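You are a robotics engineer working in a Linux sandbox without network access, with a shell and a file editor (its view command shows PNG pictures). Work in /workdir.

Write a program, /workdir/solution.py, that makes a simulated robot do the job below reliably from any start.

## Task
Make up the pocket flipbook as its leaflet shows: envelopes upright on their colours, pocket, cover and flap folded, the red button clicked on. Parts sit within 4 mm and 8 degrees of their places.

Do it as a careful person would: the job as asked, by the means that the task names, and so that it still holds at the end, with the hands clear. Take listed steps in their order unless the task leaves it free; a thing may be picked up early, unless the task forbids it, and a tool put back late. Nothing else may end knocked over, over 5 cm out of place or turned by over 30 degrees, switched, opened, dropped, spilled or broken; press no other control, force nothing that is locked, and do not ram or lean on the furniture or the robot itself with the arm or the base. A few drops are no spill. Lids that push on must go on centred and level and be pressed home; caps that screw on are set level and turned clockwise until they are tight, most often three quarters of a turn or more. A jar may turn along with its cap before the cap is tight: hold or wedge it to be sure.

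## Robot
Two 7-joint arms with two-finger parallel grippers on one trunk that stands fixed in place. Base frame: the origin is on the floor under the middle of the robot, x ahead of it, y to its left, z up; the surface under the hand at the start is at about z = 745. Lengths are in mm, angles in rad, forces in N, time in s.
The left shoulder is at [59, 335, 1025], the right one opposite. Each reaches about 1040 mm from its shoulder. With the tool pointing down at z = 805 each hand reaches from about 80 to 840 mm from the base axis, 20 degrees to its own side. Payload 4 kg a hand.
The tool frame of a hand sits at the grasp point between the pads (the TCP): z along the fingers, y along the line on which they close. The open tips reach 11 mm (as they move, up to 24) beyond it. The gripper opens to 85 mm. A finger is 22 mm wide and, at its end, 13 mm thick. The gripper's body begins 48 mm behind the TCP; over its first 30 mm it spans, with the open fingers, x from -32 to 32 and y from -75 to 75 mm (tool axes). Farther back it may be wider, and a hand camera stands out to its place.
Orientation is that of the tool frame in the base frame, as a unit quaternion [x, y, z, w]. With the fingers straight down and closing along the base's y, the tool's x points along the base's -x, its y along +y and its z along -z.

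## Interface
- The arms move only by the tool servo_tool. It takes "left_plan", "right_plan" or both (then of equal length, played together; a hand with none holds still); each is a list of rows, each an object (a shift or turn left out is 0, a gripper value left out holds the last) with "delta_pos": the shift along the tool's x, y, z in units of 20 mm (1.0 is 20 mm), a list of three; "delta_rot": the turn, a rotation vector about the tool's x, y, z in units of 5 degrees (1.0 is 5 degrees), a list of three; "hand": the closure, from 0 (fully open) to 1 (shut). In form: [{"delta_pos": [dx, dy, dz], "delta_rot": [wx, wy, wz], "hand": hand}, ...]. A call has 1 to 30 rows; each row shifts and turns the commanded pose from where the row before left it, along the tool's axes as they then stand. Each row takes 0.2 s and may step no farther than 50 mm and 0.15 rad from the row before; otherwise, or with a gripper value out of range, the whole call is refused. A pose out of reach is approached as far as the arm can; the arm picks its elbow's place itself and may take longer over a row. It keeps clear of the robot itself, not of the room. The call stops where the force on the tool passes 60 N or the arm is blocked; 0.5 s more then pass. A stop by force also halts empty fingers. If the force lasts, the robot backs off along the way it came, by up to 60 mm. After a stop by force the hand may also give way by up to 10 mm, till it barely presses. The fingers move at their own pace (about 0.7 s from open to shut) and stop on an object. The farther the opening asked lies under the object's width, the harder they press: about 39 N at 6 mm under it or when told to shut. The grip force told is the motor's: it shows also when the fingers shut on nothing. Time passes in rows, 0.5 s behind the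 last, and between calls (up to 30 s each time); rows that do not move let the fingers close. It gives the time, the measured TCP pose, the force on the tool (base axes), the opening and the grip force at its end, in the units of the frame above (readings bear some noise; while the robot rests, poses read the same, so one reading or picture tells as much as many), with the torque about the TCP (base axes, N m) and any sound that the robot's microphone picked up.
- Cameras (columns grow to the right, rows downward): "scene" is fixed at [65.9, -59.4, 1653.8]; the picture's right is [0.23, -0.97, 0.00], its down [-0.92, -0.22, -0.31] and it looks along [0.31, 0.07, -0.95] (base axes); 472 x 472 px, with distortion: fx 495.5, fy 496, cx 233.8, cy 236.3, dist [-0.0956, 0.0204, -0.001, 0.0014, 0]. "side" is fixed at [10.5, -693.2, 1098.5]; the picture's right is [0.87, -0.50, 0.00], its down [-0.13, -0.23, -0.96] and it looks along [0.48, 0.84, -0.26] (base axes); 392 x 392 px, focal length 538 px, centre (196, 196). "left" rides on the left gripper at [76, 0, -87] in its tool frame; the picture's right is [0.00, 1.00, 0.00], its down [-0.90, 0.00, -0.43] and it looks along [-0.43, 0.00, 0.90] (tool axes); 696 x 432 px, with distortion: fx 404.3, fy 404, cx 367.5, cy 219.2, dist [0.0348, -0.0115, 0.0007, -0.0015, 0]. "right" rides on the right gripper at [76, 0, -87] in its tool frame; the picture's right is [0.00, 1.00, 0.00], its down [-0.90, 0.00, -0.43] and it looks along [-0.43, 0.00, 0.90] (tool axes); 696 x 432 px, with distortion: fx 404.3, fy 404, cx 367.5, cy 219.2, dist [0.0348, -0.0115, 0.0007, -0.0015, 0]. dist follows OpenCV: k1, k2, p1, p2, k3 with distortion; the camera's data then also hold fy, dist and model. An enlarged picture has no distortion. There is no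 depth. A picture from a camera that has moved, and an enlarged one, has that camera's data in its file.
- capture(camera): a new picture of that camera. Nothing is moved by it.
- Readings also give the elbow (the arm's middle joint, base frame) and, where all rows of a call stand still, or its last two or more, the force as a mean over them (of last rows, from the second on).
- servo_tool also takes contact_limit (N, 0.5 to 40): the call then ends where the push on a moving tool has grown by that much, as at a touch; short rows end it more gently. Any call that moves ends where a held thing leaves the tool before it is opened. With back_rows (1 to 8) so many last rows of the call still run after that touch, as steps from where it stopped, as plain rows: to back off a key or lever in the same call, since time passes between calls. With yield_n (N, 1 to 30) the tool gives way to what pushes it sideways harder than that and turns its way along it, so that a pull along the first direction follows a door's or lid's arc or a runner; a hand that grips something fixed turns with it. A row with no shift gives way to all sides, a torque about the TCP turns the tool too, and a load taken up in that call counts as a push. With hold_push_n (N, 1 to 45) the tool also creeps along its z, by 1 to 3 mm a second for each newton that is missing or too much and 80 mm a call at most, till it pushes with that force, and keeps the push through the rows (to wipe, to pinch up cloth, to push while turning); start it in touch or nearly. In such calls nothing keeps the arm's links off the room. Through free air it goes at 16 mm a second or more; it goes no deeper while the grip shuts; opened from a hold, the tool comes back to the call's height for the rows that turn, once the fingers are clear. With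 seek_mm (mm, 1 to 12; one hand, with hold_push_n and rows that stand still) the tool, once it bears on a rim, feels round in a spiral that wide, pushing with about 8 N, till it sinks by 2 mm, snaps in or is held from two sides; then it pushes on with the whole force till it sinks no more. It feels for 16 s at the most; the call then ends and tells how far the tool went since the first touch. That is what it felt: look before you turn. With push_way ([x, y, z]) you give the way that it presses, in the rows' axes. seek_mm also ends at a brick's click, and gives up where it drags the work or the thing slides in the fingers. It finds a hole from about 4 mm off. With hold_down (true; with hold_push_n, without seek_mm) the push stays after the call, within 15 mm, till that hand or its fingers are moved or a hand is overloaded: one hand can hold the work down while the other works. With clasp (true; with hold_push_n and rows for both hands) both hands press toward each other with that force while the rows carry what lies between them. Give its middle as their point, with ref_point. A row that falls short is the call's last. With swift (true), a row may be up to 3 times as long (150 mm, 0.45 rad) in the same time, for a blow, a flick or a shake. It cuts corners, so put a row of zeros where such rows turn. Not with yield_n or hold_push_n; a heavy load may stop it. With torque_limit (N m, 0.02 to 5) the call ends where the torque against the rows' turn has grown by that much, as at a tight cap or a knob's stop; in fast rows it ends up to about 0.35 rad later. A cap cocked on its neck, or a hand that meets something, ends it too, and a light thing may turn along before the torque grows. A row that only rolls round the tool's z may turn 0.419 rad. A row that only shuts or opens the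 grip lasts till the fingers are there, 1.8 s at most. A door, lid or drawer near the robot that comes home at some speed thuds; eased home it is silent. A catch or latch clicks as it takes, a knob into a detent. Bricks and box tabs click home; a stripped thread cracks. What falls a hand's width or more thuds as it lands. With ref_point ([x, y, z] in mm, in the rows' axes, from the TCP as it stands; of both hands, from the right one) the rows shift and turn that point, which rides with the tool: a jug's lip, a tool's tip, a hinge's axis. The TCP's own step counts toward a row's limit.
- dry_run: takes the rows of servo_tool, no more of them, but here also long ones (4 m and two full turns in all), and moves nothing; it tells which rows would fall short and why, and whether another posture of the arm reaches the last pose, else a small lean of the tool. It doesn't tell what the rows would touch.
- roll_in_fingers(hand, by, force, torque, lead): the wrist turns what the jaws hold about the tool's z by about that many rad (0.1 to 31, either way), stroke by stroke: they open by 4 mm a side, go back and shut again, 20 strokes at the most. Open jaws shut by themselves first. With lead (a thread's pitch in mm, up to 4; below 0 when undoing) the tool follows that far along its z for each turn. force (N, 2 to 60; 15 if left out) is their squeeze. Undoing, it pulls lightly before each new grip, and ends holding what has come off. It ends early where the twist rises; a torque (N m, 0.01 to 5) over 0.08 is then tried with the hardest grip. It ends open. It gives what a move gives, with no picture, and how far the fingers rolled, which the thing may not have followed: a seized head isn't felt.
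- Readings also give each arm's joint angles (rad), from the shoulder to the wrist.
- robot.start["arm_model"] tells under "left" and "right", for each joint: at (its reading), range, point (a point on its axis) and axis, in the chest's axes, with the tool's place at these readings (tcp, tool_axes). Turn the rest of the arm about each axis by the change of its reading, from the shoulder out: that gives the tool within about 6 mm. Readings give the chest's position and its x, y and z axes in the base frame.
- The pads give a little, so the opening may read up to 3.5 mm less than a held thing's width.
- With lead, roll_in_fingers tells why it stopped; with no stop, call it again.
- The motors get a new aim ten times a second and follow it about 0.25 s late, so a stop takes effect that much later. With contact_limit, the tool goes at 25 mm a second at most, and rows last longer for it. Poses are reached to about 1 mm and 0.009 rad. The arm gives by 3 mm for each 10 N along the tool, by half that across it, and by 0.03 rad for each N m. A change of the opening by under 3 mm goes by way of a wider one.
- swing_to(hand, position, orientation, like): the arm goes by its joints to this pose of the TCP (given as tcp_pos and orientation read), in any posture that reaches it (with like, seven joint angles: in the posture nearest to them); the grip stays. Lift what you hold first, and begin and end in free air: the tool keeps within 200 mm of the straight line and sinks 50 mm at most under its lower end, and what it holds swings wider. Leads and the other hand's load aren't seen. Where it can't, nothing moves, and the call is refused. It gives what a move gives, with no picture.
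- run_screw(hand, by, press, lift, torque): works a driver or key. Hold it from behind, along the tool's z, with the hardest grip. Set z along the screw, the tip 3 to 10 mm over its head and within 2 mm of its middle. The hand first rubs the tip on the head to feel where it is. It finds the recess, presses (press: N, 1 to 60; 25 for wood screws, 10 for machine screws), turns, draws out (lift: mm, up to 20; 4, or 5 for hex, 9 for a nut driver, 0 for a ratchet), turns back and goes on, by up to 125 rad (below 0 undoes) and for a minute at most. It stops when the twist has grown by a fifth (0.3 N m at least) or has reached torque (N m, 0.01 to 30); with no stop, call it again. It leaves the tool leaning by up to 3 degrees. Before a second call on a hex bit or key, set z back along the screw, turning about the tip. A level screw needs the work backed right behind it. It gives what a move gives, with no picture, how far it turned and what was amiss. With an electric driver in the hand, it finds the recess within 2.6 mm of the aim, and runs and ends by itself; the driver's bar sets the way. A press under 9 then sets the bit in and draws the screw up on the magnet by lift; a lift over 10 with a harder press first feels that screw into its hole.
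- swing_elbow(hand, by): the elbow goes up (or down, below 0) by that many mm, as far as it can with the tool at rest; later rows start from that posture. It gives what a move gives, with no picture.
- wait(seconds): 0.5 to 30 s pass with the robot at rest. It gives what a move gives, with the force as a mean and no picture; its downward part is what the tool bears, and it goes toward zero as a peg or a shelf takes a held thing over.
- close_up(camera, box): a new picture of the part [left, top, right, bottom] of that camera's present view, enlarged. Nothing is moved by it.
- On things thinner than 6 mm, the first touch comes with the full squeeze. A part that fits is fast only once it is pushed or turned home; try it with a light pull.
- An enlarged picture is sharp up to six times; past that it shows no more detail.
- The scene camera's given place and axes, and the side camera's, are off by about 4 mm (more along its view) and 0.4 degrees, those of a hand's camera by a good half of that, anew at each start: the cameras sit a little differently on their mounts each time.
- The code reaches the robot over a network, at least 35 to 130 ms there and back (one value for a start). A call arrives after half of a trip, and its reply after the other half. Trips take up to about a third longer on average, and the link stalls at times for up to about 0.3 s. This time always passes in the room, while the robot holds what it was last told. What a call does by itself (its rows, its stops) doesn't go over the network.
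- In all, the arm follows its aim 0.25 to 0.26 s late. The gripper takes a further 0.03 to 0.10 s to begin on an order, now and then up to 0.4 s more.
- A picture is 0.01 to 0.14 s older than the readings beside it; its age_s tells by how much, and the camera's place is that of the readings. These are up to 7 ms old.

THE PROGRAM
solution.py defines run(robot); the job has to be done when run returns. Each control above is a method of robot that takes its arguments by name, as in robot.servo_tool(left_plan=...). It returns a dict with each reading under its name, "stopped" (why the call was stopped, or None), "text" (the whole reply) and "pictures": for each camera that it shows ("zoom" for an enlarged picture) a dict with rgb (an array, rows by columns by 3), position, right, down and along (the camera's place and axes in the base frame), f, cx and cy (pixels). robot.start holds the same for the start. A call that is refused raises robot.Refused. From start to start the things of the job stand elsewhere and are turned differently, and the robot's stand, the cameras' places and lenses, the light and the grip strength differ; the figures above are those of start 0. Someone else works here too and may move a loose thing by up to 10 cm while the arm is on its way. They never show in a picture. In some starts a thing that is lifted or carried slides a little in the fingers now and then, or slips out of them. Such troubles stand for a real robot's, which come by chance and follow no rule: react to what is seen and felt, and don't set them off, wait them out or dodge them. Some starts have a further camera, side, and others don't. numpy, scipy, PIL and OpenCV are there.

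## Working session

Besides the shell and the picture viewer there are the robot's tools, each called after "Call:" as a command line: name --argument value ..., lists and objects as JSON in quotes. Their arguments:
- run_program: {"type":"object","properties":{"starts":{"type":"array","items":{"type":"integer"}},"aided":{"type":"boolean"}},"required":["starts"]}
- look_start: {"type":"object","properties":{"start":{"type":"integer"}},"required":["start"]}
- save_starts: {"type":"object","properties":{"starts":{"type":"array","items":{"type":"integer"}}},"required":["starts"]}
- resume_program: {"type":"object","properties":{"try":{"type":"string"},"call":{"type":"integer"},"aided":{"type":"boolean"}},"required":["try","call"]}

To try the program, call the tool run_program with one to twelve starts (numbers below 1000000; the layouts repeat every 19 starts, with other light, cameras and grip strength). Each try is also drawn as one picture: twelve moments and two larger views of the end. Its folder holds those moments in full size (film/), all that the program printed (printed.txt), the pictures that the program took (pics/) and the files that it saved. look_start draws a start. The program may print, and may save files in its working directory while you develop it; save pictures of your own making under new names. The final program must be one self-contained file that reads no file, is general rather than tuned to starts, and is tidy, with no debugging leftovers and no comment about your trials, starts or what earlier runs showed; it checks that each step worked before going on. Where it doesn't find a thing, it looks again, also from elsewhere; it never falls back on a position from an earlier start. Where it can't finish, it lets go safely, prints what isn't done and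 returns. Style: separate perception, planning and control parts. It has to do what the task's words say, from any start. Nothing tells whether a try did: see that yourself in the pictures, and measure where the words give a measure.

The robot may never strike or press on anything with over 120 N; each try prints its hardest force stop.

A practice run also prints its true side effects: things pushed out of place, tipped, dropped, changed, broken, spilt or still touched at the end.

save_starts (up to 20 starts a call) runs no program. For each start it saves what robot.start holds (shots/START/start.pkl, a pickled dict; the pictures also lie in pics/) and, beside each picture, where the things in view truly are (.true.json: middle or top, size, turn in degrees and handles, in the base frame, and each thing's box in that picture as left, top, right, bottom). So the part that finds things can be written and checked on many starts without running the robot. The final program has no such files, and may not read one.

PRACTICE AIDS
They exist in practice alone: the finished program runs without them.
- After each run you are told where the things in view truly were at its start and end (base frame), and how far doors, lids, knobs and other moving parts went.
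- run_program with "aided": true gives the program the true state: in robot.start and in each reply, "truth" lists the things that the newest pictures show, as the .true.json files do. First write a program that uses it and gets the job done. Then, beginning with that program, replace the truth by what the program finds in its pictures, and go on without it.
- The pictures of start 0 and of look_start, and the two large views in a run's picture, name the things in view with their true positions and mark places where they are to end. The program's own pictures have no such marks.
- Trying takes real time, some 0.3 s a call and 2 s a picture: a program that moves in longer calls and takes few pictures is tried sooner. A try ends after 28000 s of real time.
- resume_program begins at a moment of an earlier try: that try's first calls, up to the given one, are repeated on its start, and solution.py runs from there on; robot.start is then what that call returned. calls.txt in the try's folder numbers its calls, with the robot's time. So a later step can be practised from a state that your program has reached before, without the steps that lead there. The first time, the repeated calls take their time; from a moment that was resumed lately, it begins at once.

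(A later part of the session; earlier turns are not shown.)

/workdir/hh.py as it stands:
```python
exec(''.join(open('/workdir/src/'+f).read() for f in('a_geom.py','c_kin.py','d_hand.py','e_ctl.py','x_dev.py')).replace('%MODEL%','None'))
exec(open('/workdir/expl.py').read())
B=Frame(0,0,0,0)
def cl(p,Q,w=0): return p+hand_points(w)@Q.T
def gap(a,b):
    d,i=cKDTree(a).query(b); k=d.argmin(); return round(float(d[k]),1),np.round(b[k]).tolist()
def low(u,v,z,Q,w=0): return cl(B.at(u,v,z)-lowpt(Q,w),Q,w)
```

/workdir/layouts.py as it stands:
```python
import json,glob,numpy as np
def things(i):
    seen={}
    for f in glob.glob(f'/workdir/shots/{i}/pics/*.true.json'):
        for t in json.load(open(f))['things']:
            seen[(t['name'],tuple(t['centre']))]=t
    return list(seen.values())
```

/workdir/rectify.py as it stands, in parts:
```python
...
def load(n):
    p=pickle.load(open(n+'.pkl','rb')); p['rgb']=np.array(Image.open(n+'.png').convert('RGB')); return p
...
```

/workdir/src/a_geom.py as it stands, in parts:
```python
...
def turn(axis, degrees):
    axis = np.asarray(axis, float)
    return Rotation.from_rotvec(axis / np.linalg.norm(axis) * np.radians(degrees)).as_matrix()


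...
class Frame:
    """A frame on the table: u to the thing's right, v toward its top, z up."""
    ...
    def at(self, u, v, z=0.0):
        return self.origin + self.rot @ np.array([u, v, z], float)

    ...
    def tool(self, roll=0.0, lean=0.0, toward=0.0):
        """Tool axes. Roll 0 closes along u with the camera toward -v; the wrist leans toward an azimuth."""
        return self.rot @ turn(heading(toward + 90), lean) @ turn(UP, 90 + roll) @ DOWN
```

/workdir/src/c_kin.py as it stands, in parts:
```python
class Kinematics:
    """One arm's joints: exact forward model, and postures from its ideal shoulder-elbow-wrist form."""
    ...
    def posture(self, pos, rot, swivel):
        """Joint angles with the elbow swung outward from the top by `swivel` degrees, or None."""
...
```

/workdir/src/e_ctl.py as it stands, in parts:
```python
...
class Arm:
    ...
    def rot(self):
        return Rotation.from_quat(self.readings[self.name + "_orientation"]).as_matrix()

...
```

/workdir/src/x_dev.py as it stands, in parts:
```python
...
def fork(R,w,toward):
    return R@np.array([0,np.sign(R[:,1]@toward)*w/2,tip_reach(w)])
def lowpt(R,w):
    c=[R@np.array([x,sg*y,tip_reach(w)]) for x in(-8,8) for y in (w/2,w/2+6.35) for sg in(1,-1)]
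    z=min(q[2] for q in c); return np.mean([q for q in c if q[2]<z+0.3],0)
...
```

```bash
cd /workdir
cat > t5.py <<'E'
exec(open('hh.py').read())
import json,itertools,time
s=pickle.load(open('shots/12/start.pkl','rb'))
K={h:Kinematics(s['arm_model'][h],np.array(s['chest position'])) for h in('left','right')}
k=K['left']; print(k.upper,k.fore,k.hand,k.range.round(2).tolist())
LAY=json.load(open('lay.json'))
B0=Frame(0,0,0,0)
def P(p,Q,off): return B0.at(*p)-off,Q
def lowp(p,Q): return P(p,Q,lowpt(Q,0))
Qp=B0.tool(75,32,0); Q8=B0.tool(0,8,180); Q25=B0.tool(0,25,180); F8=B0.tool(0,8,0); F25=B0.tool(0,25,0)
G={'Lhold':('left',[lowp((-4,35,4),Q25)]),
 'Rpock':('right',[lowp((33,-119,4),Qp),lowp((72,-35,1),Qp)]),
 'Lscoop':('left',[P((-141,30,1),Q8,fork(Q8,64,-B0.u))]),
 'Lfork':('left',[P((-150,30,8),Q25,fork(Q25,50,-B0.u))]),
 'Rscoop':('right',[P((96,-22,1),F8,fork(F8,24,B0.u))]),
 'Rfork':('right',[P((96,-22,6),F25,fork(F25,36,B0.u))])}
def ease(h,B,poses): return max(min(K[h].ease(K[h].posture(B.at(*p),B.rot@Q,sw)) for p,Q in poses) for sw in (-20,10,40,70))
for i in range(19):
    B=Frame(*LAY[str(i)]['book'])
    print(i,LAY[str(i)]['book'],' '.join(f'{n} {ease(h,B,p):.2f}' for n,(h,p) in G.items()),'hold',[round(ease('right',B,[lowp((u,-37,13),B0.tool(az+90,40,az)) for u in(80,21)]),2) for az in(-60,-75,-90,-105,-120)])
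# hand-hand for flap hold
Lc=cKDTree(low(-12,25,10,Q25))
for az in (-45,-60,-75,-90,-105,-120):
  for dr in (0,20):
    Q=B0.tool(az+90+dr,40,az); c=low(21,-37,13,Q); far=np.linalg.norm(c-B0.at(21,-37,13),axis=1)>50
    r=[]
    for l in (10,15,20):
        best=[]
        for da in (-30,-15,0,15,30):
            Qb=B0.tool(az+270+da,l,az+180+da); t=cKDTree(cl(B0.at(20,0,17.5)-24*Qb[:,2],Qb,18)); best.append((round(t.query(c[far])[0].min()),round(t.query(c[~far])[0].min()),da))
        r.append(max(best,key=lambda x:min(x[0],3*x[1])))
    print(az,dr,'L cover',round(Lc.query(c)[0].min()),r)
E
python3 t5.py
```

```text
420.79702462743194 314.2942190965448 309.50001843831706 [[-3.05, 3.05], [-2.2, 2.2], [-3.05, 3.05], [0.03, 2.53], [-3.05, 3.05], [-2.04, 2.04], [-3.05, 3.05]]
0 [326.0, 0.0, -69.0] Lhold 0.66 Rpock 0.01 Lscoop 0.54 Lfork -0.29 Rscoop 0.91 Rfork 0.73 hold [-0.94, -0.95, -0.63, -0.16, 0.35]
1 [380.0, -39.0, -78.0] Lhold 0.78 Rpock 0.07 Lscoop 0.89 Lfork 0.67 Rscoop 0.91 Rfork 0.74 hold [-0.85, -0.85, -0.54, -0.08, 0.43]
2 [360.0, -34.0, -102.0] Lhold 0.75 Rpock -0.57 Lscoop 0.88 Lfork 0.77 Rscoop 0.63 Rfork 0.06 hold [-0.75, -0.24, 0.28, 0.72, 0.75]
3 [452.0, -33.0, -86.0] Lhold 0.76 Rpock 0.51 Lscoop 0.86 Lfork 0.75 Rscoop 0.88 Rfork 0.75 hold [-0.3, -0.23, 0.08, 0.53, 0.73]
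4 [521.0, -45.0, -111.0] Lhold 0.56 Rpock 0.62 Lscoop 0.63 Lfork 0.54 Rscoop 0.87 Rfork 0.75 hold [0.26, 0.64, 0.74, 0.78, 0.83]
5 [381.0, -38.0, -96.0] Lhold 0.75 Rpock -0.36 Lscoop 0.88 Lfork 0.75 Rscoop 0.86 Rfork 0.43 hold [-0.88, -0.46, 0.04, 0.56, 0.74]
6 [456.0, 78.0, -67.0] Lhold 0.76 Rpock 0.77 Lscoop 0.90 Lfork 0.72 Rscoop 0.82 Rfork 0.73 hold [0.62, 0.53, 0.66, 0.81, 0.72]
7 [372.0, 70.0, -110.0] Lhold 0.78 Rpock 0.24 Lscoop 0.87 Lfork 0.74 Rscoop 0.85 Rfork 0.51 hold [0.59, 0.74, 0.78, 0.83, 0.88]
8 [342.0, -61.0, -105.0] Lhold 0.75 Rpock -0.92 Lscoop 0.88 Lfork 0.77 Rscoop 0.31 Rfork -0.27 hold [-0.96, -0.4, 0.13, 0.63, 0.74]
9 [387.0, 105.0, -99.0] Lhold 0.75 Rpock 0.62 Lscoop 0.89 Lfork 0.72 Rscoop 0.86 Rfork 0.81 hold [0.53, 0.73, 0.77, 0.82, 0.81]
10 [428.0, 43.0, -67.0] Lhold 0.78 Rpock 0.74 Lscoop 0.90 Lfork 0.49 Rscoop 0.84 Rfork 0.78 hold [0.23, 0.11, 0.23, 0.55, 0.72]
11 [373.0, -65.0, -92.0] Lhold 0.75 Rpock -0.47 Lscoop 0.88 Lfork 0.73 Rscoop 0.74 Rfork 0.44 hold [-1.28, -0.89, -0.38, 0.14, 0.66]
12 [481.0, -29.0, -109.0] Lhold 0.72 Rpock 0.37 Lscoop 0.78 Lfork 0.64 Rscoop 0.88 Rfork 0.75 hold [0.08, 0.49, 0.73, 0.77, 0.82]
13 [381.0, -88.0, -74.0] Lhold 0.82 Rpock 0.15 Lscoop 0.87 Lfork 0.71 Rscoop 0.91 Rfork 0.78 hold [-0.85, -1.11, -1.02, -0.62, -0.12]
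14 [382.0, -55.0, -86.0] Lhold 0.76 Rpock -0.20 Lscoop 0.88 Lfork 0.73 Rscoop 0.92 Rfork 0.71 hold [-1.08, -0.89, -0.46, 0.04, 0.56]
15 [430.0, -76.0, -97.0] Lhold 0.79 Rpock -0.09 Lscoop 0.85 Lfork 0.79 Rscoop 0.91 Rfork 0.71 hold [-0.8, -0.52, -0.08, 0.43, 0.73]
16 [429.0, -41.0, -100.0] Lhold 0.79 Rpock -0.03 Lscoop 0.85 Lfork 0.82 Rscoop 0.90 Rfork 0.72 hold [-0.52, -0.15, 0.32, 0.72, 0.75]
17 [437.0, -16.0, -104.0] Lhold 0.82 Rpock 0.12 Lscoop 0.84 Lfork 0.75 Rscoop 0.89 Rfork 0.75 hold [-0.19, 0.23, 0.72, 0.75, 0.79]
18 [354.0, -19.0, -94.0] Lhold 0.73 Rpock -0.46 Lscoop 0.90 Lfork 0.72 Rscoop 0.77 Rfork 0.30 hold [-0.88, -0.43, 0.08, 0.6, 0.74]Traceback (most recent call last):
  File "/workdir/t5.py", line 30, in <module>
    Qb=B0.tool(az+270+da,l,az+180+da); t=cKDTree(cl(B0.at(20,0,17.5)-24*Qb[:,2],Qb,18)); best.append((round(t.query(c[far])[0].min()),round(t.query(c[~far])[0].min()),da))
                                                                                                                                            ~~~~~~~~~~~~~~~~~~~~~~~^^
    return umr_minimum(a, axis, None, out, keepdims, initial, where)
ValueError: zero-size array to reduction operation minimum which has no identity
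```

```bash
cd /workdir; python3 - <<'E'
s=open('t5.py').read()
i=s.index('for i in range(19)'); j=s.index('# hand-hand')
open('t6.py','w').write(s[:i]+s[j:].replace("for az in (-45,-60,-75,-90,-105,-120):\n  for dr in (0,20):","Lc2=cKDTree(low(-12,25,10,B0.tool(-35,27,170)))\nfor az in (-75,-90,-105,-120,-135):\n  for dr in (-20,0,20):").replace("round(Lc.query(c)[0].min()),r","round(Lc.query(c)[0].min()),round(Lc2.query(c)[0].min()),r"))
E
python3 t6.py
```

```text
420.79702462743194 314.2942190965448 309.50001843831706 [[-3.05, 3.05], [-2.2, 2.2], [-3.05, 3.05], [0.03, 2.53], [-3.05, 3.05], [-2.04, 2.04], [-3.05, 3.05]]
-75 -20 L cover 3 34 [(17, 12, -15), (26, 13, -15), (36, 13, -15)]
-75 0 L cover 26 38 [(19, 11, 0), (28, 12, 0), (38, 12, 0)]
-75 20 L cover 35 34 [(17, 11, -15), (25, 11, 0), (29, 11, 0)]
-90 -20 L cover 1 31 [(17, 11, 0), (26, 12, 0), (35, 11, -15)]
-90 0 L cover 9 37 [(20, 13, 0), (29, 13, 0), (39, 13, 0)]
-90 20 L cover 28 35 [(17, 11, 0), (26, 11, 0), (35, 11, 15)]
-105 -20 L cover 2 23 [(17, 12, 15), (25, 10, 0), (29, 10, 0)]
-105 0 L cover 2 26 [(18, 11, 0), (28, 11, 0), (37, 11, 0)]
-105 20 L cover 14 35 [(16, 9, 0), (26, 13, 15), (36, 13, 15)]
-120 -20 L cover 1 10 [(15, 8, 15), (19, 9, 15), (22, 9, 15)]
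-120 0 L cover 1 13 [(15, 7, 0), (23, 10, 15), (28, 10, 15)]
-120 20 L cover 3 22 [(15, 11, 15), (24, 11, 15), (34, 11, 15)]
-135 -20 L cover 1 2 [(11, 4, 15), (15, 5, 15), (18, 6, 15)]
-135 0 L cover 2 4 [(10, 6, 15), (19, 7, 15), (25, 7, 15)]
-135 20 L cover 0 4 [(11, 7, 15), (20, 7, 15), (27, 11, 30)]
```

```bash
cd /workdir; cat > t7.py <<'E'
exec(open('hh.py').read())
import itertools
def thin(c,g=5): 
    _,i=np.unique(np.round(c/g),axis=0,return_index=True); c=c[i]; return c[c[:,2]<260]
def forkc(v,pitch):
    Q=turn([1,0,0],-pitch)@B.tool(0,25,0); o=fork(Q,36,B.u)
    return thin(np.vstack([cl(B.at(u,v,z)-o,Q,36) for u,z in((62,12),(45,21),(30,21),(49,61))]))
def holdc(az,dr):
    Q=B.tool(az+90+dr,40,az); return thin(np.vstack([low(u,-37,z,Q) for u,z in((55,27),(31,25),(21,13))]))
F={(v,p):forkc(v,p) for v in(-22,-33) for p in(0,12)}
H={(az,dr):holdc(az,dr) for az in(-95,-110,-120) for dr in(10,25)}
Qp=B.tool(75,32,0)
print(list(F),list(H))
for v,roll,lean,az in itertools.product((25,38),(0,-15,-30),(25,32),(180,160)):
    Q=B.tool(roll,lean,az); c=low(-12,v,10,Q); t=cKDTree(c); far=np.linalg.norm(c-B.at(-12,v,10),axis=1)>50
    print(v,roll,lean,az,'z',round(c[far,2].min()),'F',[round(t.query(f)[0].min()) for f in F.values()],'H',[round(t.query(f)[0].min()) for f in H.values()],'Rflap',[round(t.query(low(72,vv,1,Qp))[0].min()) for vv in(-35,0,v)])
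E
python3 t7.py
```

```text
[(-22, 0), (-22, 12), (-33, 0), (-33, 12)] [(-95, 10), (-95, 25), (-110, 10), (-110, 25), (-120, 10), (-120, 25)]
25 0 25 180 z 33 F [8, 1, 8, 2] H [12, 21, 1, 8, 2, 1] Rflap [50, 44, 42]
25 0 25 160 z 34 F [11, 1, 11, 9] H [28, 18, 10, 12, 2, 7] Rflap [50, 42, 39]
25 0 32 180 z 22 F [14, 1, 19, 4] H [13, 30, 1, 10, 2, 1] Rflap [58, 51, 49]
25 0 32 160 z 23 F [18, 3, 22, 14] H [35, 32, 16, 25, 4, 15] Rflap [58, 50, 47]
25 -15 25 180 z 33 F [2, 0, 12, 1] H [19, 33, 4, 13, 2, 2] Rflap [51, 43, 39]
25 -15 25 160 z 33 F [1, 1, 8, 1] H [29, 32, 11, 23, 1, 9] Rflap [51, 45, 41]
25 -15 32 180 z 22 F [1, 1, 12, 1] H [22, 36, 8, 15, 2, 3] Rflap [58, 51, 47]
25 -15 32 160 z 22 F [2, 1, 12, 1] H [35, 34, 19, 30, 8, 14] Rflap [59, 52, 49]
25 -30 25 180 z 35 F [0, 0, 1, 1] H [31, 30, 14, 22, 9, 7] Rflap [48, 43, 44]
25 -30 25 160 z 33 F [0, 0, 5, 1] H [41, 40, 27, 38, 16, 25] Rflap [50, 42, 39]
25 -30 32 180 z 25 F [1, 1, 1, 0] H [34, 34, 22, 25, 13, 15] Rflap [55, 50, 51]
25 -30 32 160 z 22 F [3, 1, 8, 1] H [44, 42, 34, 43, 26, 31] Rflap [58, 50, 47]
38 0 25 180 z 33 F [7, 4, 7, 7] H [21, 21, 5, 16, 3, 6] Rflap [56, 46, 42]
38 0 25 160 z 34 F [11, 10, 11, 9] H [34, 20, 20, 12, 7, 9] Rflap [57, 44, 39]
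38 0 32 180 z 22 F [18, 5, 18, 16] H [22, 34, 5, 19, 2, 6] Rflap [63, 53, 49]
38 0 32 160 z 23 F [22, 16, 23, 17] H [44, 35, 26, 27, 13, 23] Rflap [64, 52, 47]
38 -15 25 180 z 33 F [14, 1, 18, 2] H [27, 43, 8, 23, 2, 11] Rflap [54, 45, 39]
38 -15 25 160 z 33 F [10, 0, 19, 3] H [37, 43, 20, 33, 6, 20] Rflap [54, 47, 41]
38 -15 32 180 z 22 F [14, 1, 25, 5] H [30, 44, 11, 23, 4, 10] Rflap [62, 53, 47]
38 -15 32 160 z 22 F [14, 1, 24, 7] H [46, 45, 28, 39, 14, 24] Rflap [63, 54, 49]
38 -30 25 180 z 35 F [0, 1, 6, 1] H [38, 39, 20, 30, 11, 17] Rflap [52, 45, 44]
38 -30 25 160 z 33 F [8, 1, 17, 0] H [52, 50, 35, 47, 24, 33] Rflap [56, 44, 39]
38 -30 32 180 z 25 F [1, 1, 6, 1] H [42, 45, 28, 32, 19, 19] Rflap [59, 52, 51]
38 -30 32 160 z 22 F [11, 2, 21, 4] H [56, 54, 42, 54, 31, 40] Rflap [64, 52, 47]
```

Call:
save_starts --starts '[19,38,101,102,103,1004,1005,20006]'

```text
shots/19: start.pkl, pics/000_scene.true.json, pics/000_right.true.json, pics/000_left.true.json, pics/000_side.true.json
shots/38: start.pkl, pics/000_scene.true.json, pics/000_right.true.json, pics/000_left.true.json, pics/000_side.true.json
shots/101: start.pkl, pics/000_scene.true.json, pics/000_right.true.json, pics/000_left.true.json, pics/000_side.true.json
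shots/102: start.pkl, pics/000_scene.true.json, pics/000_right.true.json, pics/000_left.true.json, pics/000_side.true.json
shots/103: start.pkl, pics/000_scene.true.json, pics/000_right.true.json, pics/000_left.true.json, pics/000_side.true.json
shots/1004: start.pkl, pics/000_scene.true.json, pics/000_right.true.json, pics/000_left.true.json, pics/000_side.true.json
shots/1005: start.pkl, pics/000_scene.true.json, pics/000_right.true.json, pics/000_left.true.json, pics/000_side.true.json
shots/20006: start.pkl, pics/000_scene.true.json, pics/000_right.true.json, pics/000_left.true.json, pics/000_side.true.json
```

```bash
cd /workdir; python3 - <<'E'
from layouts import things
import pickle,numpy as np,os
for i in sorted(int(x) for x in os.listdir('shots')):
    T=things(i); b=[t for t in T if t['name']=='scored flipbook'][0]; s=pickle.load(open(f'shots/{i}/start.pkl','rb')); p=s['pictures']['scene']
    print(i,i%19,b['centre'],b['yaw'],b['foot_top_z'],np.round(s['chest position']),'cam',np.round(p['position']),round(p['f']),p['rgb'].shape[:2],s['pictures']['left']['rgb'].shape[:2],round(s['pictures']['left']['f']),np.round(s['left_tcp_pos']),np.round(s['right_tcp_pos']),'side' in s['pictures'])
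E
```

```text
0 0 [326.0, 0.0, 755.0] -69.0 [745.0, 764.0] [  -0.   -0. 1025.] cam [  66.  -59. 1654.] 496 (472, 472) (432, 696) 404 [512. 183. 989.] [ 414. -200. 1086.] True
1 1 [380.0, -39.0, 755.0] -78.0 [745.0, 764.0] [  -0.    0. 1025.] cam [ 145.  -78. 1705.] 452 (472, 472) (432, 696) 404 [522. 153. 996.] [ 475. -265. 1021.] True
2 2 [360.0, -34.0, 755.0] -102.0 [745.0, 764.0] [   0.   -0. 1025.] cam [-123. -214. 1964.] 574 (472, 472) (432, 696) 404 [ 506.  198. 1044.] [ 495. -224. 1016.] True
3 3 [452.0, -33.0, 755.0] -86.0 [745.0, 764.0] [  -0.    0. 1025.] cam [ 104.   68. 1631.] 452 (472, 472) (432, 696) 404 [ 448.  102. 1034.] [ 475. -264. 1071.] True
4 4 [521.0, -45.0, 755.0] -111.0 [745.0, 764.0] [  -0.    0. 1025.] cam [ 329.   85. 1686.] 453 (472, 472) (432, 696) 404 [513. 181. 979.] [ 430. -162. 1070.] True
5 5 [381.0, -38.0, 755.0] -96.0 [745.0, 764.0] [   0.   -0. 1025.] cam [  21.  -75. 1660.] 455 (472, 472) (432, 696) 404 [ 434.  150. 1055.] [ 472. -270. 1064.] True
6 6 [456.0, 78.0, 755.0] -67.0 [745.0, 764.0] [   0.   -0. 1025.] cam [ 160.  192. 1689.] 490 (472, 472) (432, 696) 404 [ 431.  331. 1060.] [ 373.  -47. 1032.] True
7 7 [372.0, 70.0, 755.0] -110.0 [745.0, 764.0] [   0.   -0. 1025.] cam [  20.   93. 1696.] 505 (472, 472) (432, 696) 404 [ 440.  319. 1064.] [ 443. -122. 1052.] True
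8 8 [342.0, -61.0, 755.0] -105.0 [745.0, 764.0] [   0.    0. 1025.] cam [  43.  -25. 1691.] 491 (472, 472) (432, 696) 404 [ 442.  127. 1080.] [ 518. -354. 1019.] True
9 9 [387.0, 105.0, 755.0] -99.0 [745.0, 764.0] [   0.    0. 1025.] cam [ 167.  134. 1726.] 425 (472, 472) (432, 696) 404 [ 435.  413. 1053.] [ 375.  -28. 1028.] True
10 10 [428.0, 43.0, 755.0] -67.0 [745.0, 764.0] [   0.   -0. 1025.] cam [ 222.  -33. 1655.] 433 (472, 472) (432, 696) 404 [ 482.  334. 1033.] [ 517. -168.  991.] True
11 11 [373.0, -65.0, 755.0] -92.0 [745.0, 764.0] [  -0.   -0. 1025.] cam [ 111.  147. 1675.] 446 (472, 472) (432, 696) 404 [ 448.  104. 1064.] [ 507. -316.  992.] True
12 12 [481.0, -29.0, 755.0] -109.0 [745.0, 764.0] [   0.    0. 1025.] cam [ 377. -148. 1716.] 436 (472, 472) (432, 696) 404 [507. 194. 986.] [ 462. -287. 1083.] True
13 13 [381.0, -88.0, 755.0] -74.0 [745.0, 764.0] [   0.   -0. 1025.] cam [  -0.  -22. 2008.] 574 (472, 472) (432, 696) 404 [ 453.   81. 1035.] [ 523. -346.  993.] True
14 14 [382.0, -55.0, 755.0] -86.0 [745.0, 764.0] [  -0.   -0. 1025.] cam [ 264.  120. 1717.] 432 (472, 472) (432, 696) 404 [ 442.  125. 1082.] [ 491. -234. 1071.] True
15 15 [430.0, -76.0, 755.0] -97.0 [745.0, 764.0] [   0.    0. 1025.] cam [  48.   62. 1668.] 574 (472, 472) (432, 696) 404 [ 448.  102. 1066.] [ 474. -266. 1079.] True
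16 16 [429.0, -41.0, 755.0] -100.0 [745.0, 764.0] [   0.    0. 1025.] cam [  94. -269. 1630.] 451 (472, 472) (432, 696) 404 [ 525.  141. 1011.] [ 496. -223. 1041.] True
17 17 [437.0, -16.0, 755.0] -104.0 [745.0, 764.0] [   0.    0. 1025.] cam [ -10. -268. 1954.] 574 (472, 472) (432, 696) 404 [525. 139. 978.] [ 493. -230. 1021.] True
18 18 [354.0, -19.0, 755.0] -94.0 [745.0, 764.0] [   0.   -0. 1025.] cam [  29. -161. 1660.] 397 (472, 472) (432, 696) 404 [ 494.  226. 1018.] [ 553. -296.  979.] True
19 0 [326.0, 0.0, 755.0] -69.0 [745.0, 764.0] [  -0.   -0. 1025.] cam [  60.  133. 1642.] 475 (472, 472) (432, 696) 404 [ 431.  160. 1077.] [ 437. -143. 1046.] True
38 0 [326.0, 0.0, 755.0] -69.0 [745.0, 764.0] [  -0.    0. 1025.] cam [ 130.   50. 1672.] 481 (472, 472) (432, 696) 404 [ 426.  174. 1060.] [ 438. -140. 1073.] True
101 6 [456.0, 78.0, 755.0] -67.0 [745.0, 764.0] [   0.    0. 1025.] cam [ 216.   60. 1708.] 437 (472, 472) (432, 696) 404 [526. 329. 980.] [458. -43. 977.] True
102 7 [372.0, 70.0, 755.0] -110.0 [745.0, 764.0] [   0.   -0. 1025.] cam [ 159. -198. 1689.] 456 (472, 472) (432, 696) 404 [527. 339. 985.] [ 524. -144. 1034.] True
103 8 [342.0, -61.0, 755.0] -105.0 [745.0, 764.0] [   0.   -0. 1025.] cam [  72.  -64. 1710.] 511 (472, 472) (432, 696) 404 [ 442.  129. 1073.] [ 497. -383. 1052.] True
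1004 16 [429.0, -41.0, 755.0] -100.0 [745.0, 764.0] [  -0.    0. 1025.] cam [ -68. -212. 1965.] 574 (472, 472) (432, 696) 404 [ 526.  135. 1023.] [ 459. -291. 1061.] True
1005 17 [437.0, -16.0, 755.0] -104.0 [745.0, 764.0] [  -0.   -0. 1025.] cam [ 226. -156. 1692.] 442 (472, 472) (432, 696) 404 [ 498.  218. 1027.] [ 545. -310.  984.] True
20006 18 [354.0, -19.0, 755.0] -94.0 [745.0, 764.0] [  -0.    0. 1025.] cam [ 158. -139. 1664.] 424 (472, 472) (432, 696) 404 [506. 200. 996.] [ 480. -256. 1046.] True
```

```bash
cd /workdir; ls; ls src; cat src/a_geom.py src/c_kin.py src/d_hand.py
```

```text
coll.py
d1.py
exp.py
exp_a.py
expl.py
hh.py
kin.py
lay.json
layouts.py
lib0.py
lib1.py
mk.sh
mkx.py
mont.py
pics
rectify.py
runs
shots
solution.py
src
start0
t1.py
t2.py
t3.py
t4.py
t5.py
t6.py
t7.py
top.py
view
a_geom.py
c_kin.py
d_hand.py
e_ctl.py
x_dev.py
import numpy as np
import cv2
from functools import lru_cache
from scipy.spatial import cKDTree
from scipy.spatial.transform import Rotation

UP = np.array([0.0, 0.0, 1.0])
DOWN = np.diag([-1.0, 1.0, -1.0])
TABLE = 745.0
FULL_OPEN = 85.5
PAD = 6.35


def turn(axis, degrees):
    axis = np.asarray(axis, float)
    return Rotation.from_rotvec(axis / np.linalg.norm(axis) * np.radians(degrees)).as_matrix()


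def heading(degrees):
    a = np.radians(degrees)
    return np.array([np.cos(a), np.sin(a), 0.0])


def wrap(degrees):
    return (degrees + 180.0) % 360.0 - 180.0


def tip_reach(width):
    """How far the fingertips stand out beyond the TCP at this opening."""
    return float(np.interp(width, [0, 20, 43, 60, 73, 85], [24, 24, 22.1, 19, 15.3, 10.8]))


class Frame:
    """A frame on the table: u to the thing's right, v toward its top, z up."""

    def __init__(self, x, y, yaw, z=TABLE):
        self.origin = np.array([x, y, z], float)
        self.yaw = float(yaw)
        self.rot = turn(UP, yaw)
        self.u, self.v = self.rot[:, 0], self.rot[:, 1]

    def at(self, u, v, z=0.0):
        return self.origin + self.rot @ np.array([u, v, z], float)

    def local(self, point):
        return (np.asarray(point, float) - self.origin) @ self.rot

    def tool(self, roll=0.0, lean=0.0, toward=0.0):
        """Tool axes. Roll 0 closes along u with the camera toward -v; the wrist leans toward an azimuth."""
        return self.rot @ turn(heading(toward + 90), lean) @ turn(UP, 90 + roll) @ DOWN


class Kinematics:
    """One arm's joints: exact forward model, and postures from its ideal shoulder-elbow-wrist form."""

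    def __init__(self, model, chest):
        self.at = np.array(model["at"])
        self.range = np.array(model["range"])
        self.points = np.array(model["point"]) + chest
        self.axes = np.array(model["axis"])
        self.axes /= np.linalg.norm(self.axes, axis=1)[:, None]
        self.tcp = np.array(model["tcp"]) + chest
        self.rot = Rotation.from_matrix(np.array(model["tool_axes"]).T).as_matrix()
        tcp, self.rot_zero, points, axes = self.forward(np.zeros(7))
        self.signs = np.sign([axes[i][1 if i % 2 else 2] for i in range(7)])
        self.shoulder = np.array([points[0][0], points[0][1], points[1][2]])
        self.upper, self.fore, self.hand = np.diff([points[1][2], points[3][2], points[5][2], tcp[2]])
        self.outward = np.sign(self.shoulder[1])

    def forward(self, joints):
        rot, shift, points, axes = np.eye(3), np.zeros(3), [], []
        turns = Rotation.from_rotvec(self.axes * (joints - self.at)[:, None]).as_matrix()
        for axis, point, step in zip(self.axes, self.points, turns):
            points.append(rot @ point + shift)
            axes.append(rot @ axis)
            shift = shift + rot @ (point - step @ point)
            rot = rot @ step
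        return rot @ self.tcp + shift, rot @ self.rot, np.array(points), np.array(axes)

    def posture(self, pos, rot, swivel):
        """Joint angles with the elbow swung outward from the top by `swivel` degrees, or None."""
        wrist = pos - self.hand * rot[:, 2]
        span = np.linalg.norm(wrist - self.shoulder)
        bend = (span ** 2 - self.upper ** 2 - self.fore ** 2) / (2 * self.upper * self.fore)
        if abs(bend) >= 1:
            return None
        line = (wrist - self.shoulder) / span
        top = UP - line * line[2]
        top /= np.linalg.norm(top)
        angle = np.radians(swivel)
        out = np.cos(angle) * top + np.sin(angle) * self.outward * np.cross(top, line)
        along = (span ** 2 + self.upper ** 2 - self.fore ** 2) / (2 * span)
        elbow = self.shoulder + along * line + np.sqrt(self.upper ** 2 - along ** 2) * out
        upper, fore = (elbow - self.shoulder) / self.upper, (wrist - elbow) / self.fore
        hinge = np.cross(upper, fore)
        hinge /= np.linalg.norm(hinge)
        first = zyz(np.column_stack([np.cross(hinge, upper), hinge, upper]))
        last = zyz(np.array([np.cross(hinge, fore), hinge, fore]) @ rot @ self.rot_zero.T)
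        return np.array([*first, np.arccos(bend), *last]) * self.signs

    def ease(self, joints):
        """The least distance (rad) of a posture from a joint's stop or from a singular joint."""
        if joints is None:
            return -1.0
        room = np.minimum(joints - self.range[:, 0], self.range[:, 1] - joints)
        room[3] = min(3 * (self.range[3, 1] - joints[3]), joints[3] - 0.2)
        return float(min(room.min(), abs(joints[1]) - 0.05, abs(joints[5]) - 0.1))


def zyz(m):
    return np.arctan2(m[1, 2], m[0, 2]), np.arccos(np.clip(m[2, 2], -1, 1)), np.arctan2(m[2, 1], -m[2, 0])

def box_points(x, y, z, gap):
    grids = [np.linspace(a, b, int(abs(b - a) / gap) + 2) for a, b in (x, y, z)]
    points = np.stack(np.meshgrid(*grids, indexing="ij"), -1)
    shell = np.ones(points.shape[:3], bool)
    shell[1:-1, 1:-1, 1:-1] = False
    return points[shell]


def tube_points(radius, z, gap):
    angles = np.linspace(0, 2 * np.pi, int(2 * np.pi * radius / gap))
    return np.array([[radius * np.cos(a), radius * np.sin(a), k]
                     for a in angles for k in np.linspace(*z, int(abs(z[1] - z[0]) / gap) + 2)])


@lru_cache(None)
def hand_points(width):
    """Points on the skin of the gripper, its camera and the wrist, in the tool's axes."""
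    tip, half = tip_reach(width), width / 2
    finger = np.vstack([
        box_points((-11, 11), (half, half + PAD), (tip - 38, tip), 4),
        box_points((-11, 11), (half + PAD, half + 13), (tip - 38, tip - 6.5), 4),
        box_points((-14.5, 14.5), (half, min(half + 33, 75)), (tip - 61, tip - 33), 7),
        box_points((-19, 19), (0, half / 2 + 17), (-70, tip - 58), 8),
        box_points((-14, 14), (58, 75), (-70, -33), 7),
        box_points((-14, 14), (40, 70), (-95, -70), 8)])
    return np.vstack([
        finger, finger * [1, -1, 1], box_points((-19, 19), (-42, 42), (-100, -50), 10),
        tube_points(38, (-165, -98), 12), tube_points(42, (-260, -165), 14), tube_points(50, (-360, -260), 16),
        box_points((-55, -30), (-18, 18), (-122, -80), 10), box_points((65, 100), (-16, 16), (-118, -82), 9),
        box_points((35, 70), (-6, 6), (-125, -103), 10), box_points((35, 80), (-50, 50), (-163, -135), 12)])
```

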